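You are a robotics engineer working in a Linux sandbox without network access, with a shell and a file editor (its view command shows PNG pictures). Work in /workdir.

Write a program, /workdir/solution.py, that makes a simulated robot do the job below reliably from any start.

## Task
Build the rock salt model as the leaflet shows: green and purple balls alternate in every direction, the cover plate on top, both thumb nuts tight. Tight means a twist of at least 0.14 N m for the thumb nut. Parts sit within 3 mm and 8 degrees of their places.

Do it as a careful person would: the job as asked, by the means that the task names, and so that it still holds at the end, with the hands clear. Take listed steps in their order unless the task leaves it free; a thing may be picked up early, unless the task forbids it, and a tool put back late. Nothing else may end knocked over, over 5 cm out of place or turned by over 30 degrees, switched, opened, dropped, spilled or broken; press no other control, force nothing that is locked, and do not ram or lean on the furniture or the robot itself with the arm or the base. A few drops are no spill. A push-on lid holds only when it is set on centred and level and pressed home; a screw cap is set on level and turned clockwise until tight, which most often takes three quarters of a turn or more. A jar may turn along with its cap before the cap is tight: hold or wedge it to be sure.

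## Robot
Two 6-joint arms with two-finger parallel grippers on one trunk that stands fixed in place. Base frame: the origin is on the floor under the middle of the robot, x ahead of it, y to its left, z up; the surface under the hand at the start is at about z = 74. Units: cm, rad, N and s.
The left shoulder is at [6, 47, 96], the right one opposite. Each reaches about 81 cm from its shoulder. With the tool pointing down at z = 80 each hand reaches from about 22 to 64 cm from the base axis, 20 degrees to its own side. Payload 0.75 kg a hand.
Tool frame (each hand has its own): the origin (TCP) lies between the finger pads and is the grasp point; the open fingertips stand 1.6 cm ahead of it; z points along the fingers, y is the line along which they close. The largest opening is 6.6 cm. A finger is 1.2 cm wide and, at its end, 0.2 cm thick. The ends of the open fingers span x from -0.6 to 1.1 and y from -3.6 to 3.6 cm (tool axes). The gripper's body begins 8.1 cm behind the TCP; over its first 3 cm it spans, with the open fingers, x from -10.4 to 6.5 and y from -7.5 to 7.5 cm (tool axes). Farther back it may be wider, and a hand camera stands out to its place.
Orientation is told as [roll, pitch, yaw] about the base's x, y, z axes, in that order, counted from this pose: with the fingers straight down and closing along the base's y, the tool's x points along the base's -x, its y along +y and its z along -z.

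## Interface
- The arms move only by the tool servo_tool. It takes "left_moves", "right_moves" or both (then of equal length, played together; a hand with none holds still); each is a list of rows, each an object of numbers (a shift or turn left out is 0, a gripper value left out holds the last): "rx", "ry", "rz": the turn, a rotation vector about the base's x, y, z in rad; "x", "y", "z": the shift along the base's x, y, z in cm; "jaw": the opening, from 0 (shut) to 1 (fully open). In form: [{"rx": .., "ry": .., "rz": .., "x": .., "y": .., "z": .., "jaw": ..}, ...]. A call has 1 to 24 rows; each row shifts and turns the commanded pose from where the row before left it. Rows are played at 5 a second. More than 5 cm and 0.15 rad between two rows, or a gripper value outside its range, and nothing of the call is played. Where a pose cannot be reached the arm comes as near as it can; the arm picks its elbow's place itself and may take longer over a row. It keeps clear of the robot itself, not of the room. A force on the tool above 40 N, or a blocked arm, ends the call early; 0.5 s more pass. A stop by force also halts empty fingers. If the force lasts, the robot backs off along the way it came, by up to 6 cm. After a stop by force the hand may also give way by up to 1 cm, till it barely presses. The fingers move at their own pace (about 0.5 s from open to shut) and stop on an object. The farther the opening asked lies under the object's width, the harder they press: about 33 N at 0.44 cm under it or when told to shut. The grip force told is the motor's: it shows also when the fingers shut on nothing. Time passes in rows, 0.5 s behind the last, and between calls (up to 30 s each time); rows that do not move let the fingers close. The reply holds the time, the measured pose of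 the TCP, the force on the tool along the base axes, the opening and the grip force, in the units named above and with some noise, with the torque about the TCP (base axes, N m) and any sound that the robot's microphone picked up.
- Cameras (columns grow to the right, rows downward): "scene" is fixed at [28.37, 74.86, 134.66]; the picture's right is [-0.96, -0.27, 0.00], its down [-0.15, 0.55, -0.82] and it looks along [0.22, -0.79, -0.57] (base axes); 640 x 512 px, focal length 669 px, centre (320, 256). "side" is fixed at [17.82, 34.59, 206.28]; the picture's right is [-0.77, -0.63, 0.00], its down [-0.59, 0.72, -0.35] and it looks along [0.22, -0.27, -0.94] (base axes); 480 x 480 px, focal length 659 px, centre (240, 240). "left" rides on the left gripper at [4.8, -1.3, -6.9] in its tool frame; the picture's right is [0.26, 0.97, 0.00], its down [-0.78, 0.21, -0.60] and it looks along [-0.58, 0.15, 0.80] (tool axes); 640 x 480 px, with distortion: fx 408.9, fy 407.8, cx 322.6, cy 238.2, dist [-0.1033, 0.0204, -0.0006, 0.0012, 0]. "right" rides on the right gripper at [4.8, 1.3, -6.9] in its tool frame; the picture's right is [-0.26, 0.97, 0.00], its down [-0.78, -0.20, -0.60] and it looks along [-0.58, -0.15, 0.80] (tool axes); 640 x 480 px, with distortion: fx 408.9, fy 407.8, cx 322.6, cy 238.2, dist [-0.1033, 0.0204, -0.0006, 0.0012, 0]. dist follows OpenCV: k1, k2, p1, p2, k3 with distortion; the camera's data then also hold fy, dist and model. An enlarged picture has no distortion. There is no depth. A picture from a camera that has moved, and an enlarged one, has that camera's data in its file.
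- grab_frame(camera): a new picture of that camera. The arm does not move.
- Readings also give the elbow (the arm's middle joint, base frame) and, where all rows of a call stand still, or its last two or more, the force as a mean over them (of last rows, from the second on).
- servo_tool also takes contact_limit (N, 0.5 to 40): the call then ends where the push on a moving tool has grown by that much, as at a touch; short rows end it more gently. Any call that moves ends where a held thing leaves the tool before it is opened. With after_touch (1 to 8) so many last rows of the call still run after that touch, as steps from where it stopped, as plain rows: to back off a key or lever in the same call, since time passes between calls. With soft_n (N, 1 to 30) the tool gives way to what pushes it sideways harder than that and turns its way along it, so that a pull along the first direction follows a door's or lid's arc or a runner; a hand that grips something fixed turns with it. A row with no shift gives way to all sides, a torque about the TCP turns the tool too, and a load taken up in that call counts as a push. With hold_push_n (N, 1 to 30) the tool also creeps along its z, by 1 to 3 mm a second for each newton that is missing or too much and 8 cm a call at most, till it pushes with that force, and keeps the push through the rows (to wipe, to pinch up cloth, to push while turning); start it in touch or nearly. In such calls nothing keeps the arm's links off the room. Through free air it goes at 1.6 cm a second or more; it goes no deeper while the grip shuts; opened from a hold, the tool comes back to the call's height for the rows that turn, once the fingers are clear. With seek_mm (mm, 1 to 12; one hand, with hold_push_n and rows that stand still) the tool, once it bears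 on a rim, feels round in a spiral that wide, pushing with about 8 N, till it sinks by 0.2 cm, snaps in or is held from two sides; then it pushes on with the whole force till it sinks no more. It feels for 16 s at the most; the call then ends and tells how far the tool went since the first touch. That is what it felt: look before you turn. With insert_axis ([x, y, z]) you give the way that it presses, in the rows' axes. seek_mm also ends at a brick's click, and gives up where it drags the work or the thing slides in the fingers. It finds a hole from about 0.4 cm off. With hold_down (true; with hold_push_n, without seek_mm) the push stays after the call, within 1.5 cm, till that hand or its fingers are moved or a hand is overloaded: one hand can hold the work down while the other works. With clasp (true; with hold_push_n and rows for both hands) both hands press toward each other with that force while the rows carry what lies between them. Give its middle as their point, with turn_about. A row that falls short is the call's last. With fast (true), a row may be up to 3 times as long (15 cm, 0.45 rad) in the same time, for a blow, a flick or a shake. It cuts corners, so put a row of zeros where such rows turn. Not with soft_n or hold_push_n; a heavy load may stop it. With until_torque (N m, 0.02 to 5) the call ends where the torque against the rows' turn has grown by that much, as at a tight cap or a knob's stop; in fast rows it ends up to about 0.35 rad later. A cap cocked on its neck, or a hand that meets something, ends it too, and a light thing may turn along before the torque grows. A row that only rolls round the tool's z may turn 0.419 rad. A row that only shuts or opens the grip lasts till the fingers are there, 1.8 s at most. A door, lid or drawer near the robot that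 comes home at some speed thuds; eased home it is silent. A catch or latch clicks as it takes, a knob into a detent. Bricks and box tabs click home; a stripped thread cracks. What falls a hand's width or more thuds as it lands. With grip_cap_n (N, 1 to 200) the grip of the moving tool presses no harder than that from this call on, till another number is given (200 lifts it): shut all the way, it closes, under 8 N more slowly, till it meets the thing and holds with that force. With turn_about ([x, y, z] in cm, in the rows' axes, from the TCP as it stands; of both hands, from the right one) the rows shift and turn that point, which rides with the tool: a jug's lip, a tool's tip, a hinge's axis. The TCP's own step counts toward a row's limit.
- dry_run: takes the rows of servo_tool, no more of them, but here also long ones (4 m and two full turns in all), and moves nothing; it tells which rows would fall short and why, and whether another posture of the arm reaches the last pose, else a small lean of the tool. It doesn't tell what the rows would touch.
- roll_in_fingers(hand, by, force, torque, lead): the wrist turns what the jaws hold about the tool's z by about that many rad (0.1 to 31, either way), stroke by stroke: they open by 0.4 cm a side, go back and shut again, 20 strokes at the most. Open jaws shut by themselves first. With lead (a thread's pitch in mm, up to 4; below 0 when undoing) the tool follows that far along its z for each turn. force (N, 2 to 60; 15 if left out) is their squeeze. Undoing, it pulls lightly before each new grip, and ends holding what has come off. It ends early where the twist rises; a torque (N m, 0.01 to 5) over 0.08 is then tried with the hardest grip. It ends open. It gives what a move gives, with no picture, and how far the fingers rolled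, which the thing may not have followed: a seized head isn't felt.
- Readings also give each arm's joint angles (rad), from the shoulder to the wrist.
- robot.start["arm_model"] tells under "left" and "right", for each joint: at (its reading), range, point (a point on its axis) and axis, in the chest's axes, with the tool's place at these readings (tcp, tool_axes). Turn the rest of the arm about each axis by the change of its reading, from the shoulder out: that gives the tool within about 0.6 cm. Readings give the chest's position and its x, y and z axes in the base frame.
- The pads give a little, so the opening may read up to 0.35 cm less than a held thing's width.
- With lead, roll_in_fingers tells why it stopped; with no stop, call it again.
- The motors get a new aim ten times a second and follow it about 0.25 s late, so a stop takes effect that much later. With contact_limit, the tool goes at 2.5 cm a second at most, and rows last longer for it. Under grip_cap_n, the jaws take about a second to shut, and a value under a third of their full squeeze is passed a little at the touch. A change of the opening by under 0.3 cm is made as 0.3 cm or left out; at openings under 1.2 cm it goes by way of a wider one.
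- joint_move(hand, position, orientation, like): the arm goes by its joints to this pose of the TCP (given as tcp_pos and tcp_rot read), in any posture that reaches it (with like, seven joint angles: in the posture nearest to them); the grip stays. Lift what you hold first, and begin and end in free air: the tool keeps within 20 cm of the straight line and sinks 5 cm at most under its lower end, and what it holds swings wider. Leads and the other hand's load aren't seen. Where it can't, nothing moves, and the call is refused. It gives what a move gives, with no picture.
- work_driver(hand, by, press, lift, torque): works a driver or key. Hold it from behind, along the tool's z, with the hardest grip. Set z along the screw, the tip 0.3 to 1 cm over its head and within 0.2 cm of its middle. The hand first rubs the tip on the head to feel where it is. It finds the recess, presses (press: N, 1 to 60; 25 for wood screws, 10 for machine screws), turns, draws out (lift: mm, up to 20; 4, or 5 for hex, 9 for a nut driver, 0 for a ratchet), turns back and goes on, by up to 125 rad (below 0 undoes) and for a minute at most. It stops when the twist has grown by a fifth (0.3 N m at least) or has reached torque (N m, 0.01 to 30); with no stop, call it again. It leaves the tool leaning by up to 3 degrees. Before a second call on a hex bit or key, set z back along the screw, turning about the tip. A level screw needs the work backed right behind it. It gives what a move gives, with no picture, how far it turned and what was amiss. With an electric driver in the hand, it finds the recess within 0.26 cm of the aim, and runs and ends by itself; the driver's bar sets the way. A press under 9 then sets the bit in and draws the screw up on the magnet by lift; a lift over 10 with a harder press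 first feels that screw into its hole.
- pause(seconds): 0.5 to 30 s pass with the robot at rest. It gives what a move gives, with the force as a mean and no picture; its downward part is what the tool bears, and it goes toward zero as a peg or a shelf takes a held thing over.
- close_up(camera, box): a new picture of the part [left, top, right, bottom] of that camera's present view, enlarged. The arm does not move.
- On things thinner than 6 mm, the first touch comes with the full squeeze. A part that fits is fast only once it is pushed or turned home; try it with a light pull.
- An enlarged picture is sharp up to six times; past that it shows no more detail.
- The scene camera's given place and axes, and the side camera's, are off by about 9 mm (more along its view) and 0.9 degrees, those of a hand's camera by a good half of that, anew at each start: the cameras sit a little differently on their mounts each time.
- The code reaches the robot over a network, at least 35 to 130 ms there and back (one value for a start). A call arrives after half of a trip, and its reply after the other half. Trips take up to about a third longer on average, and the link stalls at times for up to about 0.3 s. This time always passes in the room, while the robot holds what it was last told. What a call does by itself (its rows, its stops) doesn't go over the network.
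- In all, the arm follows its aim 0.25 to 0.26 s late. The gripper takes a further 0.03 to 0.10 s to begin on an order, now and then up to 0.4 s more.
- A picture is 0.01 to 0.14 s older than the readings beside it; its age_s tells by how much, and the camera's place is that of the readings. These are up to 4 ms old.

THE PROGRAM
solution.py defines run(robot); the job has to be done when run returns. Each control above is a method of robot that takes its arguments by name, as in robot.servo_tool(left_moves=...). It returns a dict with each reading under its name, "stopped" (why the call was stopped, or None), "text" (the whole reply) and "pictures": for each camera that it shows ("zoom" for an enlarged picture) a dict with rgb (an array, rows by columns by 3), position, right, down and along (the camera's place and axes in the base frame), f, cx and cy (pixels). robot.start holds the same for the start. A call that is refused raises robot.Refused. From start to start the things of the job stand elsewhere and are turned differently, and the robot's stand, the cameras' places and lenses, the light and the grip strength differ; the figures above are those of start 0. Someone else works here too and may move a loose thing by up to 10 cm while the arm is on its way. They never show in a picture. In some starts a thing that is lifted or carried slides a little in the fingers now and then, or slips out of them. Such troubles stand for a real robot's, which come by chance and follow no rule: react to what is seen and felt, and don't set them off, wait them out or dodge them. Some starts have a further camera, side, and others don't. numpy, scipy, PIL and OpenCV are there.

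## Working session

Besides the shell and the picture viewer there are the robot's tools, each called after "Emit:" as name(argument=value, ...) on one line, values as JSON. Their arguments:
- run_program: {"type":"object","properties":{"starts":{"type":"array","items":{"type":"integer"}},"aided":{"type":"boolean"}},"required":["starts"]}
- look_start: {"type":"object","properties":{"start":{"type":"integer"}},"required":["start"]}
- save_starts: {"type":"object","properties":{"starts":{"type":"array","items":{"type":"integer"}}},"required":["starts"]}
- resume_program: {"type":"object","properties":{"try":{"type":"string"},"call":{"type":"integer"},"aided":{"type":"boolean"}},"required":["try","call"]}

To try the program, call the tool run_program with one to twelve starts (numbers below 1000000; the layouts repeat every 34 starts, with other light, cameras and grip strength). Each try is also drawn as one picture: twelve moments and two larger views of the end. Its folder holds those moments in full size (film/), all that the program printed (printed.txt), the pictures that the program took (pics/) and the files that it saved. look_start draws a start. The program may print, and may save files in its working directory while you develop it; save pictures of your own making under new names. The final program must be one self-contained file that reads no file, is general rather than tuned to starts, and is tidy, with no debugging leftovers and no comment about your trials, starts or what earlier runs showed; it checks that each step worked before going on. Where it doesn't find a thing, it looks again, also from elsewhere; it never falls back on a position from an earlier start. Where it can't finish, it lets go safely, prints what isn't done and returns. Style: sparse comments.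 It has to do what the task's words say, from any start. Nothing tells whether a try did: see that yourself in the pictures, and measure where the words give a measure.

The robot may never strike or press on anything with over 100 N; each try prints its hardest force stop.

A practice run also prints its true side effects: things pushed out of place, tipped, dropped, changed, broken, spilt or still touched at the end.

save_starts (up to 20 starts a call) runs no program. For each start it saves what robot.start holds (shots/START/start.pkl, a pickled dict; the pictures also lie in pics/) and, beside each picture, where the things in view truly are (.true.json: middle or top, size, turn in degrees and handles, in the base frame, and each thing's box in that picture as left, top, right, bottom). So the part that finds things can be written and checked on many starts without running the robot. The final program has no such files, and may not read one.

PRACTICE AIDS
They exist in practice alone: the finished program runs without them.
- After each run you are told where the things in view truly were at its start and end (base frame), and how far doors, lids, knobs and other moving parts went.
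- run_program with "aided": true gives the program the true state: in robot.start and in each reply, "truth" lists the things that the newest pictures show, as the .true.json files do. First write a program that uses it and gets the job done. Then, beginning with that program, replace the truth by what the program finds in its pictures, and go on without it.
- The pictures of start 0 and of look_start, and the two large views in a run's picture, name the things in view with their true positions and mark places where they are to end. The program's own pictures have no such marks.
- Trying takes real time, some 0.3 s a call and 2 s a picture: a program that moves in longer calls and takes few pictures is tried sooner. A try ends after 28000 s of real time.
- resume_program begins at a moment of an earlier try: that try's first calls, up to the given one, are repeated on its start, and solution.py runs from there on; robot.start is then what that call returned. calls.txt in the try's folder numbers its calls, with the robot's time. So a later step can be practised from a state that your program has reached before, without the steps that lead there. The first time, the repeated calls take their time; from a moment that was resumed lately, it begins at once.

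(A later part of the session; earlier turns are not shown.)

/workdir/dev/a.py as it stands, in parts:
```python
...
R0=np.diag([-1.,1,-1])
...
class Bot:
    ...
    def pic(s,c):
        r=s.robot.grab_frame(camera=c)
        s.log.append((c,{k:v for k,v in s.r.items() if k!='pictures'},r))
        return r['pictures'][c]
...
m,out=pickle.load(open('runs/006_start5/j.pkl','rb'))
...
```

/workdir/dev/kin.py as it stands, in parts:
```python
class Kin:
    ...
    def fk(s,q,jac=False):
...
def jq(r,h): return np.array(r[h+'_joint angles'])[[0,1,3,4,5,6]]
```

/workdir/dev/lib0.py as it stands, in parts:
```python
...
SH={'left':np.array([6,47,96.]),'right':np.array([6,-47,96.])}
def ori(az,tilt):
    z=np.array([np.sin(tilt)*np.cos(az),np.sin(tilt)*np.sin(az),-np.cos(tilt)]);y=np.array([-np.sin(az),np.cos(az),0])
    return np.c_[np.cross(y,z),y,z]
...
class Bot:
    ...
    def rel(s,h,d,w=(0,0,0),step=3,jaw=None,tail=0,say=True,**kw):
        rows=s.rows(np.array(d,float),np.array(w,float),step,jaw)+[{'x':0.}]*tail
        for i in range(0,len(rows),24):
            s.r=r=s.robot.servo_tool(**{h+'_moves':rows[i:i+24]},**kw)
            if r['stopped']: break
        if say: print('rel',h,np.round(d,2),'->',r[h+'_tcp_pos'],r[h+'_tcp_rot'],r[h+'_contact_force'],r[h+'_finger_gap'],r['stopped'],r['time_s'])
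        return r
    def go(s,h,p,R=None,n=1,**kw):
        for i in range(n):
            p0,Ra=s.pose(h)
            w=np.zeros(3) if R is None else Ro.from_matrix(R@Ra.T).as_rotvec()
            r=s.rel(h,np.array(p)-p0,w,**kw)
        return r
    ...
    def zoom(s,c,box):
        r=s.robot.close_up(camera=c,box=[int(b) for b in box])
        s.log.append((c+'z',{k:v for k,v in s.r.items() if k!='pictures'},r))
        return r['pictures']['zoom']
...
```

View /workdir/dev/t.png

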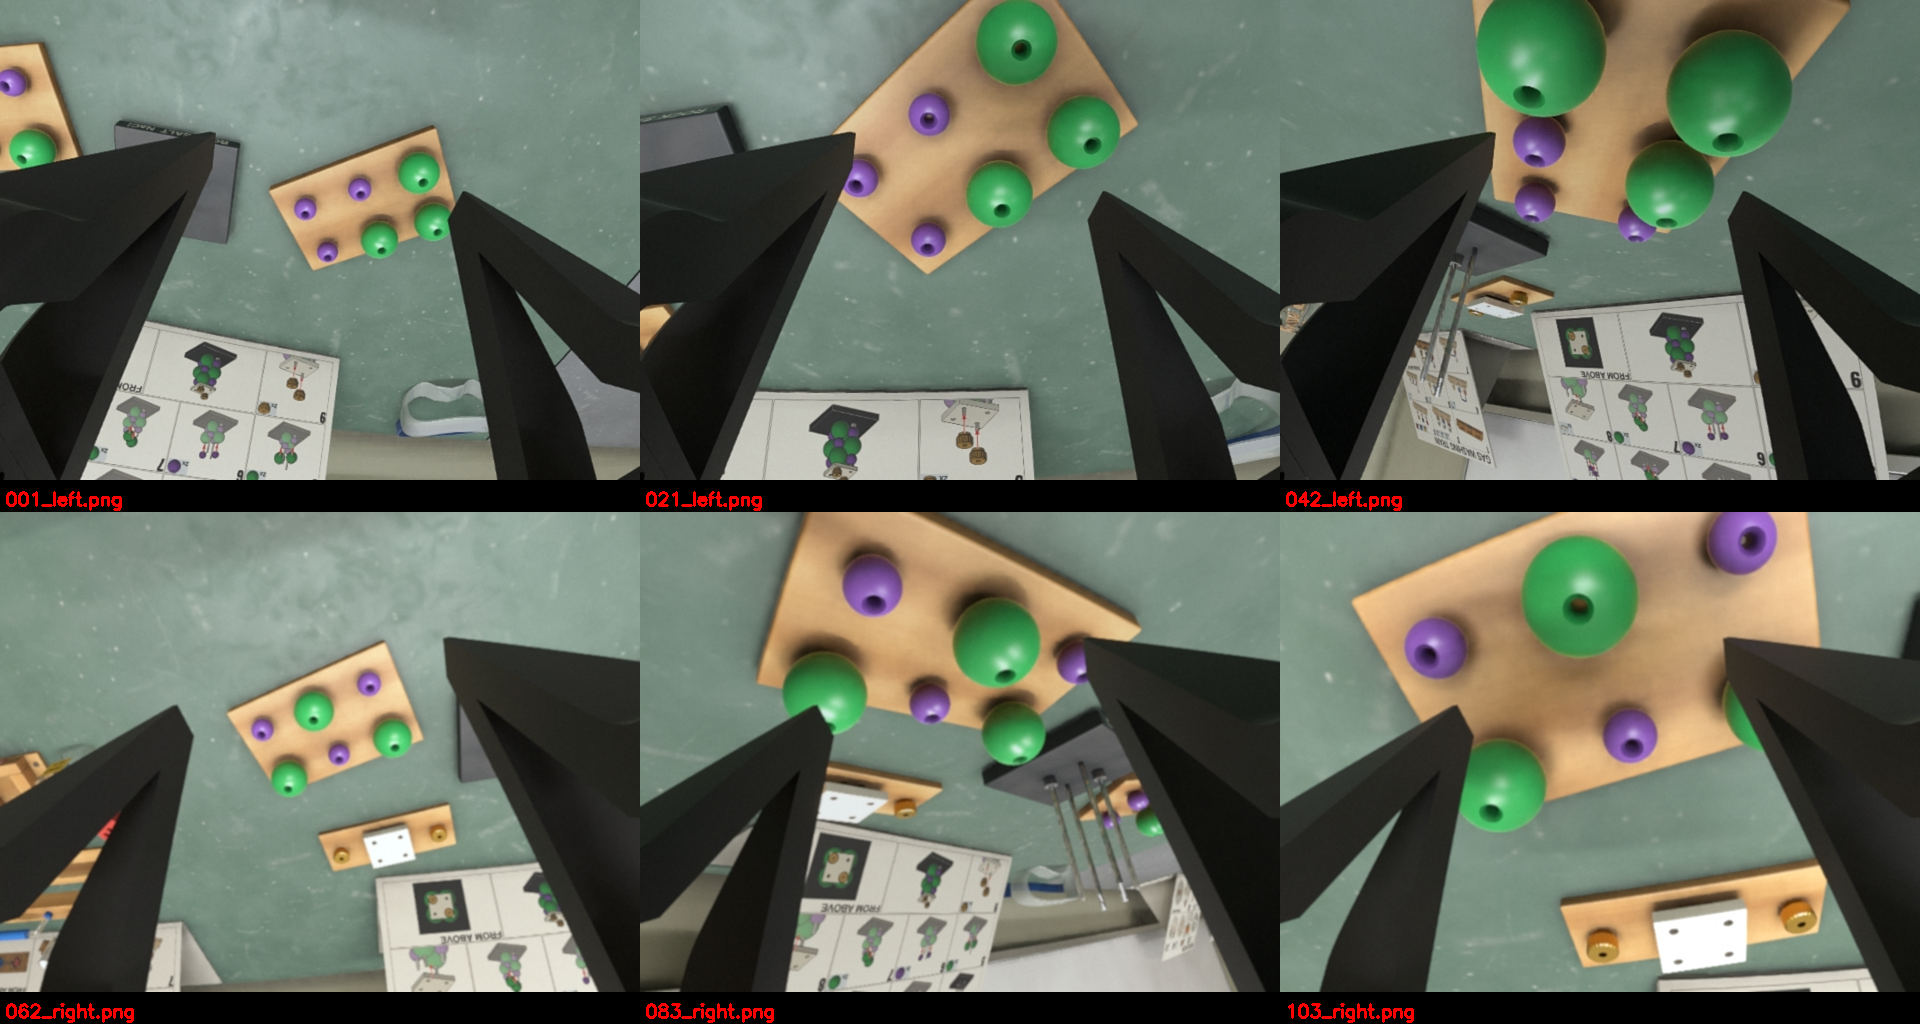

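```bash
cd /workdir; cat > dev/vis.py <<'E'
from scipy.ndimage import map_coordinates
from scipy.optimize import least_squares
RAD={'green':2.05,'purple':1.2}
def unit(v):
    v=np.asarray(v,float);return v/np.linalg.norm(v,axis=-1,keepdims=True)
class View:
    def __init__(s,pic):
        s.rgb=np.asarray(pic['rgb']);s.h,s.w=s.rgb.shape[:2]
        s.K=np.array([[pic['f'],0,pic['cx']],[0,pic.get('fy',pic['f']),pic['cy']],[0,0,1.]]);s.f=pic['f']
        s.K[:2,2]-=PIXOFF
        s.dist=np.array(pic.get('dist',np.zeros(5)),float)
        s.p=np.array(pic['position'],float);s.R=Ro.from_matrix(np.c_[pic['right'],pic['down'],pic['along']]).as_matrix()
        s.img=s.rgb.astype(np.float32)
    def rays(s,uv):
        x=cv2.undistortPointsIter(np.asarray(uv,float).reshape(-1,1,2),s.K,s.dist,None,None,(3,20,1e-7)).reshape(-1,2)
        return unit(np.c_[x,np.ones(len(x))])
    def pix(s,P):
        P=np.asarray(P,float);z=np.maximum(P[...,2],1e-3);x=P[...,0]/z;y=P[...,1]/z
        k1,k2,p1,p2,k3=s.dist;r=np.minimum(x*x+y*y,2.);g=1+r*(k1+r*(k2+r*k3))
        u=x*g+2*p1*x*y+p2*(r+2*x*x);v=y*g+p1*(r+2*y*y)+2*p2*x*y
        return np.stack([s.K[0,0]*u+s.K[0,2],s.K[1,1]*v+s.K[1,2]],-1)
    def sample(s,uv,img=None):
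        img=s.img if img is None else img
        m=np.asarray(uv,np.float32);sh=m.shape[:-1];m=m.reshape(-1,sh[-1],2)
        return cv2.remap(img,m[...,0].copy(),m[...,1].copy(),cv2.INTER_LINEAR,borderMode=cv2.BORDER_REPLICATE).reshape(sh+img.shape[2:])
    def inside(s,uv,m=2):
        return (uv[...,0]>m)&(uv[...,1]>m)&(uv[...,0]<s.w-1-m)&(uv[...,1]<s.h-1-m)
PIXOFF=0.5
def colour_mask(v,kind):
    im=cv2.GaussianBlur(v.img,(0,0),1.0);r,g,b=im[...,0],im[...,1],im[...,2]
    if kind=='green': return ((g-np.maximum(r,b))/(g+12)>.2)&((g-r)/(g+12)>.36)
    return ((b-g)/(b+12)>.27)&((r-g)/(b+12)>.06)&(b>r)
def cone(rays):
    n=np.linalg.lstsq(rays,np.ones(len(rays)),rcond=None)[0];k=np.linalg.norm(n)
    return n/k,np.arccos(min(1/k,1))
def ring(c,a,n=72):
    e1=unit(np.cross(c,[0,1,0]));e2=np.cross(c,e1);t=np.arange(n)*2*np.pi/n
    a=np.asarray(a)[...,None,None]
    return np.cos(a)*c+np.sin(a)*(np.cos(t)[:,None]*e1+np.sin(t)[:,None]*e2)
def refine_ball(v,c,a,mask,reach=3.):
    for reach in (reach,2.):
        off=np.arange(-reach-1,reach+1.01,.5)
        rr=ring(c,a+off/v.f,120);uv=v.pix(rr);pr=v.sample(uv)
        g=np.linalg.norm(pr[2:]-pr[:-2],axis=-1);k=np.clip(g.argmax(0),1,len(g)-2);i=np.arange(120)
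        w=np.maximum(g-.6*g[k,i],0)*(np.abs(np.arange(len(g))[:,None]-k)<=4);o=(w*off[1:-1,None]).sum(0)/(w.sum(0)+1e-9)
        inner=v.sample(v.pix(ring(c,a-(3+.06*a*v.f)/v.f,120))[None],mask.astype(np.float32))[0]>.5
        ok=v.inside(uv[0])&v.inside(uv[-1])&inner&(g[k,i]>5)&(np.abs(o)<reach-.3)
        if ok.sum()<25: return None
        pts=unit(rr[len(off)//2]+(rr[-1]-rr[0])*(o/(off[-1]-off[0]))[:,None])
        use=ok
        for tol in (1.5,.8,.5):
            c,a=cone(pts[use]);e=(np.arccos(pts@c)-a)*v.f;use=ok&(np.abs(e)<max(tol,.004*a*v.f))
            if use.sum()<25: return None
    return c,a,use.mean()
def find_balls(v,kind,rmin=5):
    mask=colour_mask(v,kind);rng=np.random.default_rng(0);out=[]
    for con in cv2.findContours(mask.astype(np.uint8),cv2.RETR_EXTERNAL,cv2.CHAIN_APPROX_NONE)[0]:
        uv=con[:,0].astype(float);uv=uv[v.inside(uv,1)]
        if len(uv)<4*rmin: continue
        rays=v.rays(uv)
        for _ in range(4):
            if len(rays)<4*rmin: break
            i=rng.integers(0,len(rays),200);sp=rng.integers(5,max(6,len(rays)//3),200)
            t=rays[(i[:,None]+sp[:,None]*np.arange(3))%len(rays)]
            n=unit(np.cross(t[:,1]-t[:,0],t[:,2]-t[:,0])+1e-12);n*=np.sign(n[:,2:]);a=np.arccos(np.clip((n*t[:,0]).sum(1),-1,1))
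            inl=np.abs(np.arccos(np.clip(n@rays.T,-1,1))-a[:,None])*v.f<1.+.008*np.minimum(a,.3)[:,None]*v.f
            sc=inl.sum(1)*((a*v.f>rmin)&(a<.45)&(inl.sum(1)>1.6*a*v.f));k=sc.argmax()
            if sc[k]<3*rmin: break
            c,a=cone(rays[inl[k]]);rays=rays[np.arccos(np.clip(rays@c,-1,1))>a+3/v.f]
            r=refine_ball(v,c,a+.5/v.f,mask)
            if r and r[2]>.35: out.append(r)
    return [(c*RAD[kind]/np.sin(a),q) for c,a,q in out]
E
cat dev/lib0.py dev/kin.py dev/vis.py - > dev/a.py <<'E'
import sys
res=[]
for run in ('008_start2','008_start7','008_start13'):
    st,log=pickle.load(open(f'runs/{run}/log.pkl','rb'))
    T={k:np.array([x['centre'] for x in st['truth'] if x['name']==n]) for k,n in(('green','chloride ball'),('purple','sodium ball'))}
    for h,rd,r in log:
        v=View(r['pictures'][h]);A=[];B=[];Q=[];KK=[]
        for k in T:
            for c,q in find_balls(v,k):
                w=v.p+v.R@c;d=np.linalg.norm(T[k]-w,axis=1)
                if d.min()<3.5 and q>.55:A.append(c);B.append(T[k][d.argmin()]);Q.append(q);KK.append(k)
        res.append((run,h,rd,v.p,v.R,np.array(A),np.array(B),KK,st['arm_model']))
pickle.dump(res,open('dev/cal.pkl','wb'))
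E
time python3 dev/a.py
cat dev/lib0.py dev/kin.py dev/vis.py - > dev/b.py <<'E'
res=pickle.load(open('dev/cal.pkl','rb'))
np.set_printoptions(precision=2,suppress=True,linewidth=200)
for run,h,rd,p,R,A,B,KK,m in res[:54]:
    if len(A)<4: continue
    Rt=Ro.align_vectors(B-B.mean(0),A-A.mean(0))[0].as_matrix();pt=B.mean(0)-Rt@A.mean(0)
    e=A@Rt.T+pt-B
    tcp=np.array(rd[h+'_tcp_pos']);Rr=Ro.from_euler('xyz',rd[h+'_tcp_rot']).as_matrix()@R0
    dR=Rt@R.T;tt=pt+dR@(tcp-p)
    print(h,len(A),'rms %.2f'%np.sqrt((e**2).sum(1).mean()),'dtcp',tt-tcp,'tool',Rr.T@(tt-tcp),'drot',Ro.from_matrix(dR).as_rotvec()/D,'tool',Rr.T@Ro.from_matrix(dR).as_rotvec()/D,jq(rd,h))
E
python3 dev/b.py
```

```text
left 6 rms 0.23 dtcp [-0.38 -0.54  1.25] tool [ 0.39 -0.52 -1.25] drot [ 0.65 -0.53  0.03] tool [-0.65 -0.52 -0.05] [1.06 0.35 1.03 0.   1.78 1.06]
left 5 rms 0.06 dtcp [0.14 0.11 0.02] tool [-0.11  0.14 -0.03] drot [ 1.37 -0.36 -0.78] tool [-1.47 -0.04  0.66] [0.6  0.54 1.4  0.04 1.28 0.36]
left 5 rms 0.07 dtcp [ 0.   -0.09  0.01] tool [-0.02 -0.09 -0.01] drot [ 1.5  -1.44 -1.06] tool [-1.5  -1.15  1.37] [ 0.66  0.46  1.7  -0.13  0.81  0.56]
left 7 rms 0.49 dtcp [-0.02  0.29 -0.13] tool [0.3  0.12 0.04] drot [ 1.29 -1.36 -1.26] tool [-1.32  0.56  1.74] [ 0.44  0.36  1.84  0.33  0.73 -0.87]
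left 6 rms 0.14 dtcp [0.02 0.08 0.01] tool [ 0.05  0.07 -0.01] drot [ 1.25 -1.43 -1.06] tool [-1.81  0.13  1.2 ] [ 0.54  0.34  1.69  0.03  1.05 -0.39]
left 6 rms 0.15 dtcp [0.12 0.18 0.18] tool [-0.03  0.22 -0.18] drot [ 0.83 -0.83 -1.18] tool [-0.95 -0.22  1.35] [ 0.62  0.19  1.8  -0.02  0.99  0.01]
left 8 rms 0.73 dtcp [-0.03  0.67  0.05] tool [ 0.58  0.31 -0.14] drot [ 1.03 -1.33 -1.09] tool [-1.47  0.23  1.34] [ 0.48  0.2   1.79  0.11  1.02 -0.62]
left 7 rms 0.31 dtcp [-0.05  0.17 -0.02] tool [ 0.17  0.02 -0.04] drot [ 1.51 -1.22 -1.17] tool [-1.21  0.84  1.73] [ 0.39  0.26  1.94  0.37  0.7  -1.  ]
left 5 rms 0.05 dtcp [0.23 0.07 0.01] tool [-0.16  0.17 -0.01] drot [ 1.29 -0.48 -0.97] tool [-1.4   0.25  0.9 ] [0.59 0.55 1.43 0.   1.21 0.05]
left 6 rms 0.10 dtcp [ 0.11 -0.01  0.14] tool [-0.1   0.03 -0.15] drot [ 1.61 -0.86 -0.77] tool [-1.85 -0.2   0.68] [0.63 0.46 1.43 0.   1.3  0.24]
left 6 rms 0.16 dtcp [-0.2  -0.05  0.02] tool [ 0.13 -0.15 -0.06] drot [ 1.13 -1.67 -1.21] tool [-1.31 -0.8   1.78] [ 0.62  0.13  2.08 -0.03  0.58  0.08]
left 6 rms 0.07 dtcp [ 0.18 -0.07  0.13] tool [-0.19 -0.05 -0.12] drot [ 1.56 -0.38 -0.76] tool [-1.55 -0.17  0.85] [ 0.65  0.41  1.56 -0.04  1.13  0.53]
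left 10 rms 0.51 dtcp [-0.05  0.47  0.02] tool [ 0.44  0.14 -0.06] drot [ 1.34 -1.79 -0.91] tool [-2.11  0.54  1.05] [ 0.5   0.36  1.6   0.07  1.14 -0.69]
left 8 rms 1.06 dtcp [-0.71  0.69 -0.37] tool [ 0.91 -0.48  0.23] drot [ 0.87 -5.   -0.93] tool [-4.83 -0.61  1.72] [ 0.46  0.36  1.67  0.14  1.01 -0.89]
left 5 rms 0.09 dtcp [0.29 0.11 0.19] tool [-0.24  0.22 -0.16] drot [ 0.76  0.04 -1.05] tool [-0.6   0.31  1.11] [ 0.65  0.33  1.69 -0.05  1.06  0.27]
left 6 rms 0.12 dtcp [0.04 0.07 0.18] tool [-0.01  0.08 -0.18] drot [ 1.4  -0.97 -0.73] tool [-1.67 -0.44  0.66] [0.63 0.43 1.38 0.01 1.36 0.28]
left 5 rms 0.05 dtcp [ 0.03 -0.02 -0.04] tool [-0.03 -0.02  0.04] drot [ 1.22 -1.31 -1.13] tool [-1.3  -1.04  1.32] [ 0.63  0.51  1.59 -0.06  0.93  0.46]
left 4 rms 0.10 dtcp [ 0.08  0.1  -0.11] tool [0.01 0.13 0.11] drot [ 0.83 -1.57 -1.39] tool [-1.6  -0.59  1.47] [ 0.57  0.51  1.58  0.02  1.01 -0.18]
left 6 rms 0.08 dtcp [ 0.01 -0.12 -0.1 ] tool [-0.04 -0.05  0.14] drot [ 1.67 -0.44 -1.28] tool [-0.44  1.23  1.71] [ 0.38  0.33  2.06  0.78  0.46 -1.31]
left 5 rms 0.12 dtcp [-0.07 -0.07 -0.06] tool [-0.02 -0.1   0.06] drot [ 1.75 -2.45 -0.79] tool [-3.06 -0.08  0.56] [ 0.58  0.57  1.37 -0.03  1.27 -0.33]
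left 5 rms 0.05 dtcp [ 0.14  0.06 -0.03] tool [-0.1   0.11  0.03] drot [ 1.28 -0.82 -1.06] tool [-1.51 -0.28  1.04] [ 0.61  0.56  1.45 -0.02  1.14  0.22]
left 7 rms 0.33 dtcp [0.04 0.26 0.02] tool [ 0.19  0.19 -0.01] drot [ 1.15 -1.41 -0.9 ] tool [-1.84  0.08  0.86] [ 0.57  0.43  1.5   0.01  1.25 -0.36]
left 6 rms 0.21 dtcp [-0.03  0.   -0.14] tool [ 0.09 -0.03  0.11] drot [ 1.53 -0.62 -1.39] tool [-0.35  1.08  1.84] [ 0.35  0.32  2.03  0.79  0.51 -1.4 ]
left 4 rms 0.10 dtcp [-0.2  -0.26 -0.03] tool [ 0.1  -0.32 -0.01] drot [ 1.86 -2.14 -1.3 ] tool [-2.03 -1.39  1.91] [ 0.67  0.32  1.9  -0.16  0.67  0.43]
left 5 rms 0.14 dtcp [-0.28 -0.22 -0.  ] tool [ 0.24 -0.24 -0.1 ] drot [ 0.7  -1.87 -1.63] tool [-0.15 -1.8   1.84] [ 0.83  0.25  2.   -0.48  0.64  1.09]
left 6 rms 0.08 dtcp [ 0.07 -0.23  0.01] tool [-0.19 -0.14  0.04] drot [ 2.07 -1.06 -0.82] tool [-2.04  0.41  1.32] [ 0.58  0.35  1.84  0.04  0.72 -0.1 ]
right 5 rms 0.34 dtcp [-0.65  0.83  1.49] tool [ 0.68  0.81 -1.49] drot [-0.97 -0.77 -0.17] tool [ 0.97 -0.76  0.2 ] [0.71 0.14 1.59 0.   1.43 0.7 ]
right 5 rms 0.14 dtcp [-0.55 -0.36  0.44] tool [ 0.58 -0.3  -0.44] drot [ 0.51 -2.28  0.8 ] tool [-0.26 -2.32 -0.81] [0.56 0.57 1.46 0.   1.11 0.45]
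right 6 rms 0.22 dtcp [-0.94 -0.37  0.43] tool [ 0.91 -0.12 -0.6 ] drot [ 0.8  -3.77  0.93] tool [ 0.01 -3.84 -0.97] [ 0.59  0.38  1.72 -0.07  0.88  0.37]
right 4 rms 0.15 dtcp [ 0.08 -0.78  0.61] tool [ 0.31 -0.52 -0.78] drot [-1.11 -2.11  0.35] tool [ 2.06 -0.35 -1.19] [ 0.42  0.36  1.89  0.34  0.6  -0.78]
right 4 rms 0.11 dtcp [-0.31 -0.4   0.47] tool [ 0.4  -0.26 -0.5 ] drot [ 0.18 -2.45  0.91] tool [ 0.66 -2.36 -0.94] [ 0.54  0.54  1.55 -0.02  0.98  0.18]
right 4 rms 0.20 dtcp [-0.12 -1.17  0.45] tool [ 0.64 -0.72 -0.81] drot [ 0.22 -2.86  0.8 ] tool [ 1.35 -2.15 -1.57] [ 0.42  0.26  2.08  0.42  0.42 -0.73]
right 6 rms 0.21 dtcp [-0.7  -0.48  0.72] tool [ 0.69 -0.2  -0.86] drot [ 0.74 -2.37  1.06] tool [ 0.02 -2.5  -1.03] [ 0.6   0.21  1.84 -0.07  0.93  0.25]
right 7 rms 0.33 dtcp [ 0.36 -0.57  0.72] tool [ 0.32 -0.53 -0.77] drot [-0.77 -2.44  0.49] tool [ 2.49 -0.16 -0.76] [ 0.43  0.38  1.58  0.1   1.13 -0.81]
right 6 rms 0.17 dtcp [-0.2  -0.6   0.61] tool [ 0.4  -0.32 -0.72] drot [ 0.07 -2.76  0.72] tool [ 1.59 -2.1  -1.09] [ 0.49  0.39  1.76  0.07  0.77 -0.29]
right 4 rms 0.12 dtcp [ 0.24 -0.76  0.49] tool [ 0.41 -0.51 -0.67] drot [-1.18 -2.33  0.01] tool [ 2.45  0.19 -0.88] [ 0.37  0.43  1.8   0.38  0.71 -1.07]
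right 4 rms 0.12 dtcp [-0.68 -0.2   0.53] tool [ 0.51  0.02 -0.72] drot [ 0.56 -2.39  1.16] tool [-0.1  -2.47 -1.12] [ 0.6   0.29  1.92 -0.18  0.65  0.39]
right 5 rms 0.14 dtcp [-0.41 -0.35  0.56] tool [ 0.44 -0.28 -0.57] drot [ 0.75 -1.7   0.97] tool [-0.51 -1.8  -0.95] [ 0.59  0.49  1.48 -0.02  1.16  0.44]
right 4 rms 0.18 dtcp [ 0.2  -0.92  0.61] tool [ 0.44 -0.7  -0.76] drot [ 0.37 -1.67  0.63] tool [ 0.91 -1.29 -0.91] [ 0.42  0.33  1.82  0.19  0.81 -0.62]
right 5 rms 0.18 dtcp [-0.02 -0.66  0.5 ] tool [ 0.45 -0.38 -0.59] drot [ 0.56 -2.87  0.73] tool [ 1.82 -2.16 -1.05] [ 0.47  0.46  1.67  0.1   0.86 -0.52]
right 4 rms 0.20 dtcp [ 0.44 -0.61  0.66] tool [ 0.4  -0.65 -0.66] drot [ 0.97 -1.83  1.07] tool [ 1.31 -1.62 -1.06] [ 0.5   0.53  1.42 -0.01  1.21 -0.66]
right 5 rms 0.20 dtcp [-0.81 -0.3   0.57] tool [ 0.87 -0.23 -0.51] drot [ 0.61 -3.13  0.74] tool [-0.23 -3.2  -0.68] [0.57 0.55 1.33 0.01 1.34 0.46]
right 5 rms 0.19 dtcp [-1.44  0.36  0.34] tool [ 1.17  0.42 -0.88] drot [ 0.48 -1.95  1.44] tool [-0.93 -1.98 -1.16] [ 0.82  0.18  2.   -0.45  0.72  1.08]
right 4 rms 0.12 dtcp [-0.08 -0.49  0.47] tool [ 0.3  -0.37 -0.49] drot [ 0.41 -2.07  0.97] tool [ 0.66 -1.97 -1.04] [ 0.53  0.57  1.51  0.02  1.01 -0.02]
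right 4 rms 0.12 dtcp [-0.51 -0.27  0.4 ] tool [ 0.55 -0.23 -0.38] drot [ 0.35 -2.46  0.49] tool [-0.13 -2.49 -0.47] [0.53 0.67 1.32 0.01 1.2  0.45]
right 4 rms 0.11 dtcp [-0.88  0.13  0.47] tool [ 0.58  0.29 -0.78] drot [ 0.43 -1.13  1.29] tool [-0.73 -1.18 -1.09] [ 0.65  0.39  1.94 -0.42  0.46  0.81]
right 5 rms 0.20 dtcp [-1.11 -0.05  0.51] tool [ 1.01 -0.1  -0.68] drot [ 0.87 -2.88  1.06] tool [-1.12 -2.87 -0.83] [ 0.68  0.36  1.68 -0.15  1.    0.78]
right 5 rms 0.15 dtcp [-0.48 -0.48  0.55] tool [ 0.56 -0.24 -0.62] drot [ 0.36 -2.82  0.84] tool [ 0.67 -2.71 -0.98] [0.56 0.42 1.62 0.01 0.99 0.15]
right 5 rms 0.15 dtcp [-0.44 -0.46  0.5 ] tool [ 0.57 -0.26 -0.52] drot [ 0.41 -2.92  0.89] tool [ 0.69 -2.86 -0.92] [ 0.55  0.54  1.49 -0.01  1.08  0.17]
right 6 rms 0.20 dtcp [-0.95 -0.02  0.59] tool [ 0.99 -0.12 -0.51] drot [ 0.08 -3.06  0.53] tool [-0.31 -3.06 -0.47] [0.58 0.53 1.28 0.03 1.41 0.67]
right 4 rms 0.13 dtcp [ 0.21 -1.07  0.37] tool [ 0.6  -0.61 -0.77] drot [-1.93 -1.92 -0.44] tool [ 2.45  0.99 -0.8 ] [ 0.29  0.36  1.89  0.66  0.68 -1.35]
right 6 rms 0.21 dtcp [-0.61 -0.52  0.46] tool [ 0.72 -0.09 -0.57] drot [ 0.37 -3.89  0.55] tool [ 1.79 -3.42 -0.8 ] [ 0.53  0.36  1.75  0.01  0.89 -0.08]
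real	0m5.602s
user	0m5.172s
sys	0m0.410s
```

```bash
cd /workdir; cat dev/lib0.py dev/kin.py dev/vis.py - > dev/b.py <<'E'
res=pickle.load(open('dev/cal.pkl','rb'))
np.set_printoptions(precision=2,suppress=True,linewidth=220)
for run in ('008_start2','008_start7','008_start13'):
  for h in('left','right'):
    S=[];prev=None
    for x in res:
        if x[0]!=run or x[1]!=h: continue
        _,_,rd,p,R,A,B,KK,m=x
        K=Kin({'arm_model':m,'chest axes':np.eye(3),'chest position':[0,0,96]},h)
        tcp=np.array(rd[h+'_tcp_pos']);Rr=Ro.from_euler('xyz',rd[h+'_tcp_rot']).as_matrix()@R0
        q=jq(rd,h);sg=np.zeros(6) if prev is None else np.tanh((q-prev)/.01);prev=q
        if len(A)==0 or not sg.any(): continue
        k=(np.linalg.norm(A,axis=1)<33)
        _,_,J=K.fk(q,True)
        # gravity torque proxies: mass at wrist-ish point
        Jw=J[:3]+np.cross(J[3:].T,-12*Rr[:,2]).T
        tau=-Jw[2]/np.array([50,50,35,8,8,8])
        S.append((q,sg,J,tau,tcp,Rr,p,R,A[k],B[k],np.array(KK)[k]))
    mp=np.array([s[5].T@(s[6]-s[4]) for s in S]);
    print(run,h,'mount',mp.mean(0),mp.std(0))
    keys=sorted({tuple(b) for s in S for b in s[9]});idx={k:i for i,k in enumerate(keys)}
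    def f(x,use,raw=False):
        o=x[:6];g=x[6:12]*use[0];bl=x[12:18]*use[1];cm=x[18:24];sc=x[24:26];base=x[26:32]*use[2];P=np.array(keys)+x[32:].reshape(-1,3);E=[];Z=[]
        for q,sg,J,tau,tcp,Rr,p,R,A,B,KK in S:
            t=J@(o+g*tau+bl*sg);t[:3]+=base[:3]+np.cross(base[3:],tcp-SH[h]);t[3:]+=base[3:]
            dR=Ro.from_rotvec(t[3:]).as_matrix()
            pc=tcp+t[:3]+dR@(p-tcp+Rr@cm[:3]);Rc=dR@R@Ro.from_rotvec(cm[3:]).as_matrix()
            L=(P[[idx[tuple(b)] for b in B]]-pc)@Rc
            E.append((unit(L)-unit(A))*409);rad=np.where(KK=='green',2.05,1.2)
            Z.append((rad*(1+np.where(KK=='green',sc[0],sc[1]))/np.linalg.norm(L,axis=1)-rad/np.linalg.norm(A,axis=1))*409)
        E=np.concatenate(E);Z=np.concatenate(Z)
        if raw: return E,Z
        return np.r_[E.ravel()/1.,Z/.3,x[:18]/.05,x[18:21]/.5,x[21:24]/.02,x[24:26]/.05,x[26:29]/.5,x[29:32]/.01,x[32:]/.03]
    for use in((0,0,0),(1,0,0),(1,1,0),(1,1,1)):
        r=least_squares(f,np.zeros(32+3*len(keys)),args=(use,),loss='soft_l1');x=r.x;E,Z=f(x,use,True)
        print(' ',use,'px %.2f rad %.2f'%(np.median(np.linalg.norm(E,axis=1)),np.median(abs(Z))),'off',x[:6]/D,'grav',x[6:12]/D,'bl',x[12:18]/D,'cam',x[18:21],x[21:24]/D,'sc',x[24:26]*100,*(('base',x[26:29],x[29:32]/D) if use[2] else ()))
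E
time python3 dev/b.py
```

```text
008_start2 left mount [ 4.72 -1.3  -6.92] [0.02 0.03 0.03]
  (0, 0, 0) px 0.48 rad 0.07 off [ 0.65 -0.24  0.22 -1.56 -0.53  0.16] grav [-0.  0. -0.  0. -0. -0.] bl [ 0.  0.  0.  0.  0. -0.] cam [-0.11  0.27  0.27] [ 0.37 -0.04  0.05] sc [-1.48 -1.  ]
  (1, 0, 0) px 0.41 rad 0.07 off [ 0.64 -0.01 -0.07 -1.55 -0.38 -0.06] grav [-0.    0.03  0.15  0.31 -0.23 -0.06] bl [-0. -0. -0. -0. -0.  0.] cam [-0.12  0.25  0.15] [ 0.33  0.08 -0.15] sc [-1.46 -1.01]
  (1, 1, 0) px 0.37 rad 0.07 off [ 0.64 -0.01 -0.07 -1.54 -0.41 -0.08] grav [-0.   -0.    0.19  0.15 -0.28 -0.06] bl [-0.   -0.   -0.01 -0.02 -0.01 -0.03] cam [-0.13  0.25  0.16] [ 0.33  0.09 -0.17] sc [-1.5  -1.05]
  (1, 1, 1) px 0.38 rad 0.07 off [ 0.53  0.61 -0.59 -1.54 -0.27  0.01] grav [ 0.   -0.46  0.08 -0.11 -0.18 -0.06] bl [-0.01 -0.   -0.   -0.03 -0.01 -0.04] cam [-0.18  0.24  0.11] [ 0.41  0.08 -0.07] sc [-1.36 -0.97] base [-0.29  0.08  0.01] [ 0.19  0.11 -0.03]
008_start2 right mount [ 4.74  1.27 -6.89] [0.03 0.03 0.02]
  (0, 0, 0) px 0.90 rad 0.13 off [ 0.73 -1.81  2.2  -0.79 -3.21 -0.49] grav [-0.  0.  0.  0. -0.  0.] bl [-0.  0. -0. -0. -0. -0.] cam [ 0.53 -0.79  0.37] [-0.09 -0.01  0.42] sc [-2.96 -2.31]
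  (1, 0, 0) px 0.54 rad 0.09 off [ 0.7  -1.98  1.49 -0.78 -2.84 -0.75] grav [-0.    1.23  0.11  0.65 -0.29  0.03] bl [-0.  0. -0.  0.  0.  0.] cam [ 0.35 -0.75 -0.22] [ 0.25 -0.25  0.65] sc [-2.84 -2.23]
  (1, 1, 0) px 0.52 rad 0.09 off [ 0.71 -1.96  1.63 -0.78 -2.82 -0.69] grav [ 0.    1.16 -0.05  0.63 -0.25  0.03] bl [ 0.01  0.01 -0.   -0.01  0.   -0.01] cam [ 0.34 -0.75 -0.19] [ 0.28 -0.24  0.61] sc [-2.86 -2.25]
  (1, 1, 1) px 0.47 rad 0.09 off [ 0.15  0.23 -0.09 -0.76 -2.68 -0.66] grav [ 0.   -0.27  0.24  0.28  0.23 -0.  ] bl [ 0.01  0.   -0.01 -0.01 -0.02 -0.01] cam [ 0.22 -0.69 -0.1 ] [ 0.36 -0.28  0.2 ] sc [-2.74 -2.13] base [-0.91  0.05  0.29] [-0.23  0.15  0.01]
008_start7 left mount [ 4.85 -1.32 -6.94] [0.03 0.04 0.02]
  (0, 0, 0) px 0.48 rad 0.13 off [-0.27  0.24 -0.11  0.47  0.1  -1.3 ] grav [ 0. -0. -0. -0. -0. -0.] bl [-0.  0. -0.  0. -0.  0.] cam [ 0.37 -0.55 -1.05] [-0.55  0.19  0.45] sc [-1.9  -2.05]
  (1, 0, 0) px 0.44 rad 0.08 off [-0.33  0.91 -0.18  0.56  0.29 -1.42] grav [ 0.   -0.76 -0.08  0.11 -0.2   0.03] bl [-0.  0. -0.  0. -0. -0.] cam [ 0.45 -0.59 -0.93] [-0.78  0.21  0.46] sc [-2.   -2.02]
  (1, 1, 0) px 0.42 rad 0.09 off [-0.34  0.86 -0.02  0.58  0.27 -1.39] grav [ 0.   -0.76 -0.25 -0.27 -0.2   0.02] bl [ 0.    0.01  0.01 -0.03  0.01 -0.04] cam [ 0.45 -0.6  -0.91] [-0.75  0.21  0.51] sc [-2.01 -2.04]
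  (1, 1, 1) px 0.41 rad 0.08 off [-0.09  0.11  0.43  0.58  0.21 -1.2 ] grav [ 0.   -0.32 -0.19 -0.22 -0.36  0.02] bl [ 0.    0.01  0.01 -0.03  0.01 -0.03] cam [ 0.5  -0.58 -0.92] [-0.83  0.13  0.45] sc [-2.1  -2.12] base [ 0.28  0.02 -0.13] [ 0.08 -0.14  0.02]
008_start7 right mount [ 4.81  1.2  -6.88] [0.03 0.02 0.02]
  (0, 0, 0) px 0.69 rad 0.10 off [-1.75  0.91 -1.19  4.    2.42 -2.58] grav [-0.  0. -0.  0.  0. -0.] bl [ 0. -0.  0. -0.  0.  0.] cam [-0.   -0.02 -0.72] [ 0.31  1.61 -1.75] sc [-3.01 -2.93]
  (1, 0, 0) px 0.62 rad 0.08 off [-1.73  1.06 -1.02  3.95  2.11 -3.9 ] grav [ 0.   -0.89  0.36  0.02  0.3   0.03] bl [-0. -0.  0.  0.  0. -0.] cam [ 0.08  0.05 -0.3 ] [ 0.06  0.93 -0.61] sc [-3.19 -2.97]
  (1, 1, 0) px 0.57 rad 0.08 off [-1.72  1.17 -0.91  3.95  2.1  -3.96] grav [ 0.   -1.01  0.21 -0.14  0.27  0.03] bl [-0.01  0.01 -0.01 -0.03 -0.   -0.05] cam [ 0.05  0.04 -0.32] [ 0.17  0.9  -0.54] sc [-3.19 -2.96]
  (1, 1, 1) px 0.52 rad 0.08 off [-1.59  0.28 -0.36  3.95  2.11 -3.97] grav [ 0.   -0.53  0.1  -0.05  0.09  0.03] bl [-0.    0.01 -0.   -0.02  0.   -0.05] cam [ 0.07  0.03 -0.37] [ 0.13  0.92 -0.59] sc [-3.25 -3.02] base [ 0.25 -0.01 -0.25] [ 0.31  0.14 -0.08]
008_start13 left mount [ 4.83 -1.35 -6.93] [0.05 0.03 0.03]
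  (0, 0, 0) px 0.43 rad 0.10 off [-0.15  0.81 -1.11 -0.17  1.51 -0.34] grav [ 0.  0.  0. -0.  0.  0.] bl [-0. -0. -0.  0. -0.  0.] cam [ 0.68 -0.23 -1.04] [ 0.5  -0.21 -0.02] sc [-2.45 -1.96]
  (1, 0, 0) px 0.42 rad 0.09 off [-0.2   1.21 -1.23 -0.07  1.62 -0.46] grav [ 0.   -0.83  0.2   0.78 -0.01  0.01] bl [ 0.  0.  0. -0.  0.  0.] cam [ 0.81 -0.27 -0.79] [ 0.08 -0.19  0.03] sc [-2.51 -2.03]
  (1, 1, 0) px 0.39 rad 0.10 off [-0.21  1.28 -1.19 -0.05  1.59 -0.46] grav [ 0.   -0.91  0.18  0.38 -0.09  0.01] bl [-0.01  0.    0.   -0.02 -0.   -0.02] cam [ 0.81 -0.27 -0.8 ] [ 0.11 -0.18  0.06] sc [-2.53 -2.05]
  (1, 1, 1) px 0.35 rad 0.09 off [ 0.24  0.52 -0.68 -0.02  1.64 -0.16] grav [ 0.   -0.5  -0.06  0.37 -0.24  0.01] bl [-0.01  0.01  0.   -0.02 -0.01 -0.03] cam [ 0.81 -0.28 -0.87] [ 0.13 -0.23  0.02] sc [-2.64 -2.05] base [ 0.4   0.23 -0.21] [-0.09  0.09 -0.01]
008_start13 right mount [ 4.78  1.18 -6.88] [0.05 0.03 0.03]
  (0, 0, 0) px 0.60 rad 0.11 off [-0.43  0.57 -0.64  0.71  1.3  -0.29] grav [ 0. -0.  0.  0. -0.  0.] bl [-0.  0. -0.  0.  0. -0.] cam [-0.1  -0.05 -0.39] [ 0.29  0.4  -0.25] sc [-2.61 -2.15]
  (1, 0, 0) px 0.43 rad 0.07 off [-0.43  1.08 -0.73  0.72  1.11 -0.61] grav [-0.   -1.02  0.44 -0.53  0.02 -0.01] bl [ 0.  0.  0. -0. -0.  0.] cam [ 0.   -0.05 -0.11] [ 0.04  0.33 -0.05] sc [-2.68 -2.4 ]
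  (1, 1, 0) px 0.40 rad 0.07 off [-0.42  1.13 -0.69  0.72  1.09 -0.62] grav [ 0.   -1.13  0.41 -0.65  0.   -0.  ] bl [-0.    0.01  0.   -0.02 -0.   -0.04] cam [-0.01 -0.06 -0.1 ] [ 0.08  0.34 -0.03] sc [-2.7  -2.43]
  (1, 1, 1) px 0.39 rad 0.07 off [-0.45  0.61 -0.34  0.72  1.1  -0.68] grav [-0.   -0.81  0.34 -0.49 -0.09 -0.  ] bl [-0.    0.01  0.   -0.02  0.   -0.04] cam [ 0.02 -0.07 -0.13] [ 0.04  0.36 -0.02] sc [-2.71 -2.44] base [ 0.13  0.09 -0.07] [ 0.06  0.05 -0.  ]
real	0m33.162s
user	1m3.287s
sys	0m0.063s
```

```bash
cd /workdir
cat dev/lib0.py dev/kin.py - > solution.py <<'E'
def run(robot):
    b=Bot(robot)
    for h,sg in(('left',1),('right',-1)):
        b.go(h,[33,25*sg,90],ori(-.6*sg,-10*D),say=False)
        for j in (1,.7,.4,.2):
            b.rel(h,[0,0,0],jaw=j,say=False);b.pic(h)
            if j==.4: b.zoom(h,[200,80,440,260])
    pickle.dump(({k:v for k,v in robot.start.items()},b.log),open('log.pkl','wb'))
E
```

```text
(no output)
```

Emit:
run_program(starts=[2,7,13])

```text
start 2: the program ran to its end; ended at 12 s after 20 calls; force stops 0; side effects: none; picture: runs/009_start2/film.png
truly, at the start (base frame, cm): sodium ball middle [52.9, -20.7, 76.3], turned -75.0 degrees; sodium ball middle [48.4, -28.1, 76.3], turned -75.0 degrees; chloride ball middle [54.4, -26.5, 77.2], turned -75.0 degrees; chloride ball middle [51.3, -14.9, 77.2], turned -75.0 degrees; sodium ball middle [45.3, -16.6, 76.3], turned -75.0 degrees; sodium ball middle [51.9, 13.9, 76.3], turned -81.0 degrees; chloride ball middle [46.9, -22.3, 77.2], turned -75.0 degrees; chloride ball middle [51.1, 19.9, 77.2], turned -81.0 degrees; sodium ball middle [45.8, 13.0, 76.3], turned -81.0 degrees; sodium ball middle [44.9, 18.9, 76.3], turned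 -81.0 degrees; chloride ball middle [50.2, 25.8, 77.2], turned -81.0 degrees; chloride ball middle [44.0, 24.9, 77.2], turned -81.0 degrees; cover plate middle [64.8, -23.7, 76.0], turned -87.0 degrees; thumb nut middle [64.4, -17.3, 75.5], turned 93.0 degrees; thumb nut middle [65.2, -30.1, 75.5], turned 93.0 degrees; peg board middle [49.9, -21.5, 75.1], turned -75.0 degrees
truly, at the end (base frame, cm): sodium ball middle [52.9, -20.7, 76.3], turned -75.0 degrees; sodium ball middle [48.4, -28.1, 76.3], turned -75.0 degrees; chloride ball middle [54.4, -26.5, 77.2], turned -75.0 degrees; chloride ball middle [51.3, -14.9, 77.2], turned -75.0 degrees; sodium ball middle [45.3, -16.6, 76.3], turned -75.0 degrees; sodium ball middle [51.9, 13.9, 76.3], turned -81.0 degrees; chloride ball middle [46.9, -22.3, 77.2], turned -75.0 degrees; chloride ball middle [51.1, 19.9, 77.2], turned -81.0 degrees; sodium ball middle [45.8, 13.0, 76.3], turned -81.0 degrees; sodium ball middle [44.9, 18.9, 76.3], turned -81.0 degrees; chloride ball middle [50.2, 25.8, 77.2], turned -81.0 degrees; chloride ball middle [44.0, 24.9, 77.2], turned -81.0 degrees; cover plate middle [64.8, -23.7, 76.0], turned -87.0 degrees; thumb nut middle [64.4, -17.3, 75.5], turned 93.0 degrees; thumb nut middle [65.2, -30.1, 75.5], turned 93.0 degrees; peg board middle [48.0, 19.4, 75.1], turned -81.0 degrees

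start 7: the program ran to its end; ended at 12 s after 20 calls; force stops 0; side effects: none; picture: runs/009_start7/film.png
truly, at the start (base frame, cm): sodium ball middle [50.5, -18.2, 76.3], turned -76.0 degrees; sodium ball middle [45.9, -25.5, 76.3], turned -76.0 degrees; chloride ball middle [51.9, -24.0, 77.2], turned -76.0 degrees; chloride ball middle [49.0, -12.4, 77.2], turned -76.0 degrees; sodium ball middle [43.0, -13.9, 76.3], turned -76.0 degrees; sodium ball middle [55.6, 18.2, 76.3], turned -55.0 degrees; chloride ball middle [44.5, -19.7, 77.2], turned -76.0 degrees; chloride ball middle [52.2, 23.1, 77.2], turned -55.0 degrees; sodium ball middle [50.6, 14.7, 76.3], turned -55.0 degrees; sodium ball middle [47.1, 19.5, 76.3], turned -55.0 degrees; chloride ball middle [48.7, 28.0, 77.2], turned -55.0 degrees; chloride ball middle [43.6, 24.4, 77.2], turned -55.0 degrees; cover plate middle [65.7, -14.2, 76.0], turned -84.0 degrees; thumb nut middle [65.0, -7.8, 75.5], turned 96.0 degrees; thumb nut middle [66.4, -20.6, 75.5], turned 96.0 degrees; peg board middle [49.6, 21.3, 75.1], turned -55.0 degrees
truly, at the end (base frame, cm): sodium ball middle [50.5, -18.2, 76.3], turned -76.0 degrees; sodium ball middle [45.9, -25.5, 76.3], turned -76.0 degrees; chloride ball middle [51.9, -24.0, 77.2], turned -76.0 degrees; chloride ball middle [49.0, -12.4, 77.2], turned -76.0 degrees; sodium ball middle [43.0, -13.9, 76.3], turned -76.0 degrees; sodium ball middle [55.6, 18.2, 76.3], turned -55.0 degrees; chloride ball middle [44.5, -19.7, 77.2], turned -76.0 degrees; chloride ball middle [52.2, 23.1, 77.2], turned -55.0 degrees; sodium ball middle [50.6, 14.7, 76.3], turned -55.0 degrees; sodium ball middle [47.1, 19.5, 76.3], turned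 -55.0 degrees; chloride ball middle [48.7, 28.0, 77.2], turned -55.0 degrees; chloride ball middle [43.6, 24.4, 77.2], turned -55.0 degrees; cover plate middle [65.7, -14.2, 76.0], turned -84.0 degrees; thumb nut middle [65.0, -7.8, 75.5], turned 96.0 degrees; thumb nut middle [66.4, -20.6, 75.5], turned 96.0 degrees; peg board middle [47.5, -18.9, 75.1], turned -76.0 degrees

start 13: the program ran to its end; ended at 12 s after 20 calls; force stops 0; side effects: none; picture: runs/009_start13/film.png
truly, at the start (base frame, cm): sodium ball middle [49.6, -21.7, 76.3], turned -122.0 degrees; sodium ball middle [41.1, -23.5, 76.3], turned -122.0 degrees; chloride ball middle [46.4, -26.8, 77.2], turned -122.0 degrees; chloride ball middle [52.8, -16.7, 77.2], turned -122.0 degrees; sodium ball middle [47.5, -13.3, 76.3], turned -122.0 degrees; sodium ball middle [43.6, 13.6, 76.3], turned -97.0 degrees; chloride ball middle [44.3, -18.4, 77.2], turned -122.0 degrees; chloride ball middle [44.3, 19.6, 77.2], turned -97.0 degrees; sodium ball middle [37.4, 14.4, 76.3], turned -97.0 degrees; sodium ball middle [38.2, 20.4, 76.3], turned -97.0 degrees; chloride ball middle [45.1, 25.5, 77.2], turned -97.0 degrees; chloride ball middle [39.0, 26.3, 77.2], turned -97.0 degrees; cover plate middle [64.1, -18.8, 76.0], turned -79.0 degrees; thumb nut middle [62.9, -12.5, 75.5], turned 101.0 degrees; thumb nut middle [65.4, -25.1, 75.5], turned 101.0 degrees; peg board middle [46.9, -20.1, 75.1], turned -122.0 degrees
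truly, at the end (base frame, cm): sodium ball middle [49.6, -21.7, 76.3], turned -122.0 degrees; sodium ball middle [41.1, -23.5, 76.3], turned -122.0 degrees; chloride ball middle [46.4, -26.8, 77.2], turned -122.0 degrees; chloride ball middle [52.8, -16.7, 77.2], turned -122.0 degrees; sodium ball middle [47.5, -13.3, 76.3], turned -122.0 degrees; sodium ball middle [43.6, 13.6, 76.3], turned -97.0 degrees; chloride ball middle [44.3, -18.4, 77.2], turned -122.0 degrees; chloride ball middle [44.3, 19.6, 77.2], turned -97.0 degrees; sodium ball middle [37.4, 14.4, 76.3], turned -97.0 degrees; sodium ball middle [38.2, 20.4, 76.3], turned -97.0 degrees; chloride ball middle [45.1, 25.5, 77.2], turned -97.0 degrees; chloride ball middle [39.0, 26.3, 77.2], turned -97.0 degrees; cover plate middle [64.1, -18.8, 76.0], turned -79.0 degrees; thumb nut middle [62.9, -12.5, 75.5], turned 101.0 degrees; thumb nut middle [65.4, -25.1, 75.5], turned 101.0 degrees; peg board middle [41.3, 20.0, 75.1], turned -97.0 degrees
```

```bash
cd /workdir; d=runs/009_start2; python3 - <<'E'
import cv2,glob,numpy as np
fs=sorted(glob.glob('/workdir/runs/009_start2/pics/*.png'))[4:]
fs=[fs[i] for i in (0,2,3,5,7,8)]
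ims=[(255*(cv2.imread(f)/255.)**.55).astype(np.uint8) for f in fs]
cv2.imwrite('/workdir/dev/t.png',np.vstack([np.hstack(ims[:3]),np.hstack(ims[3:])]))
E
```

```text
(no output)
```

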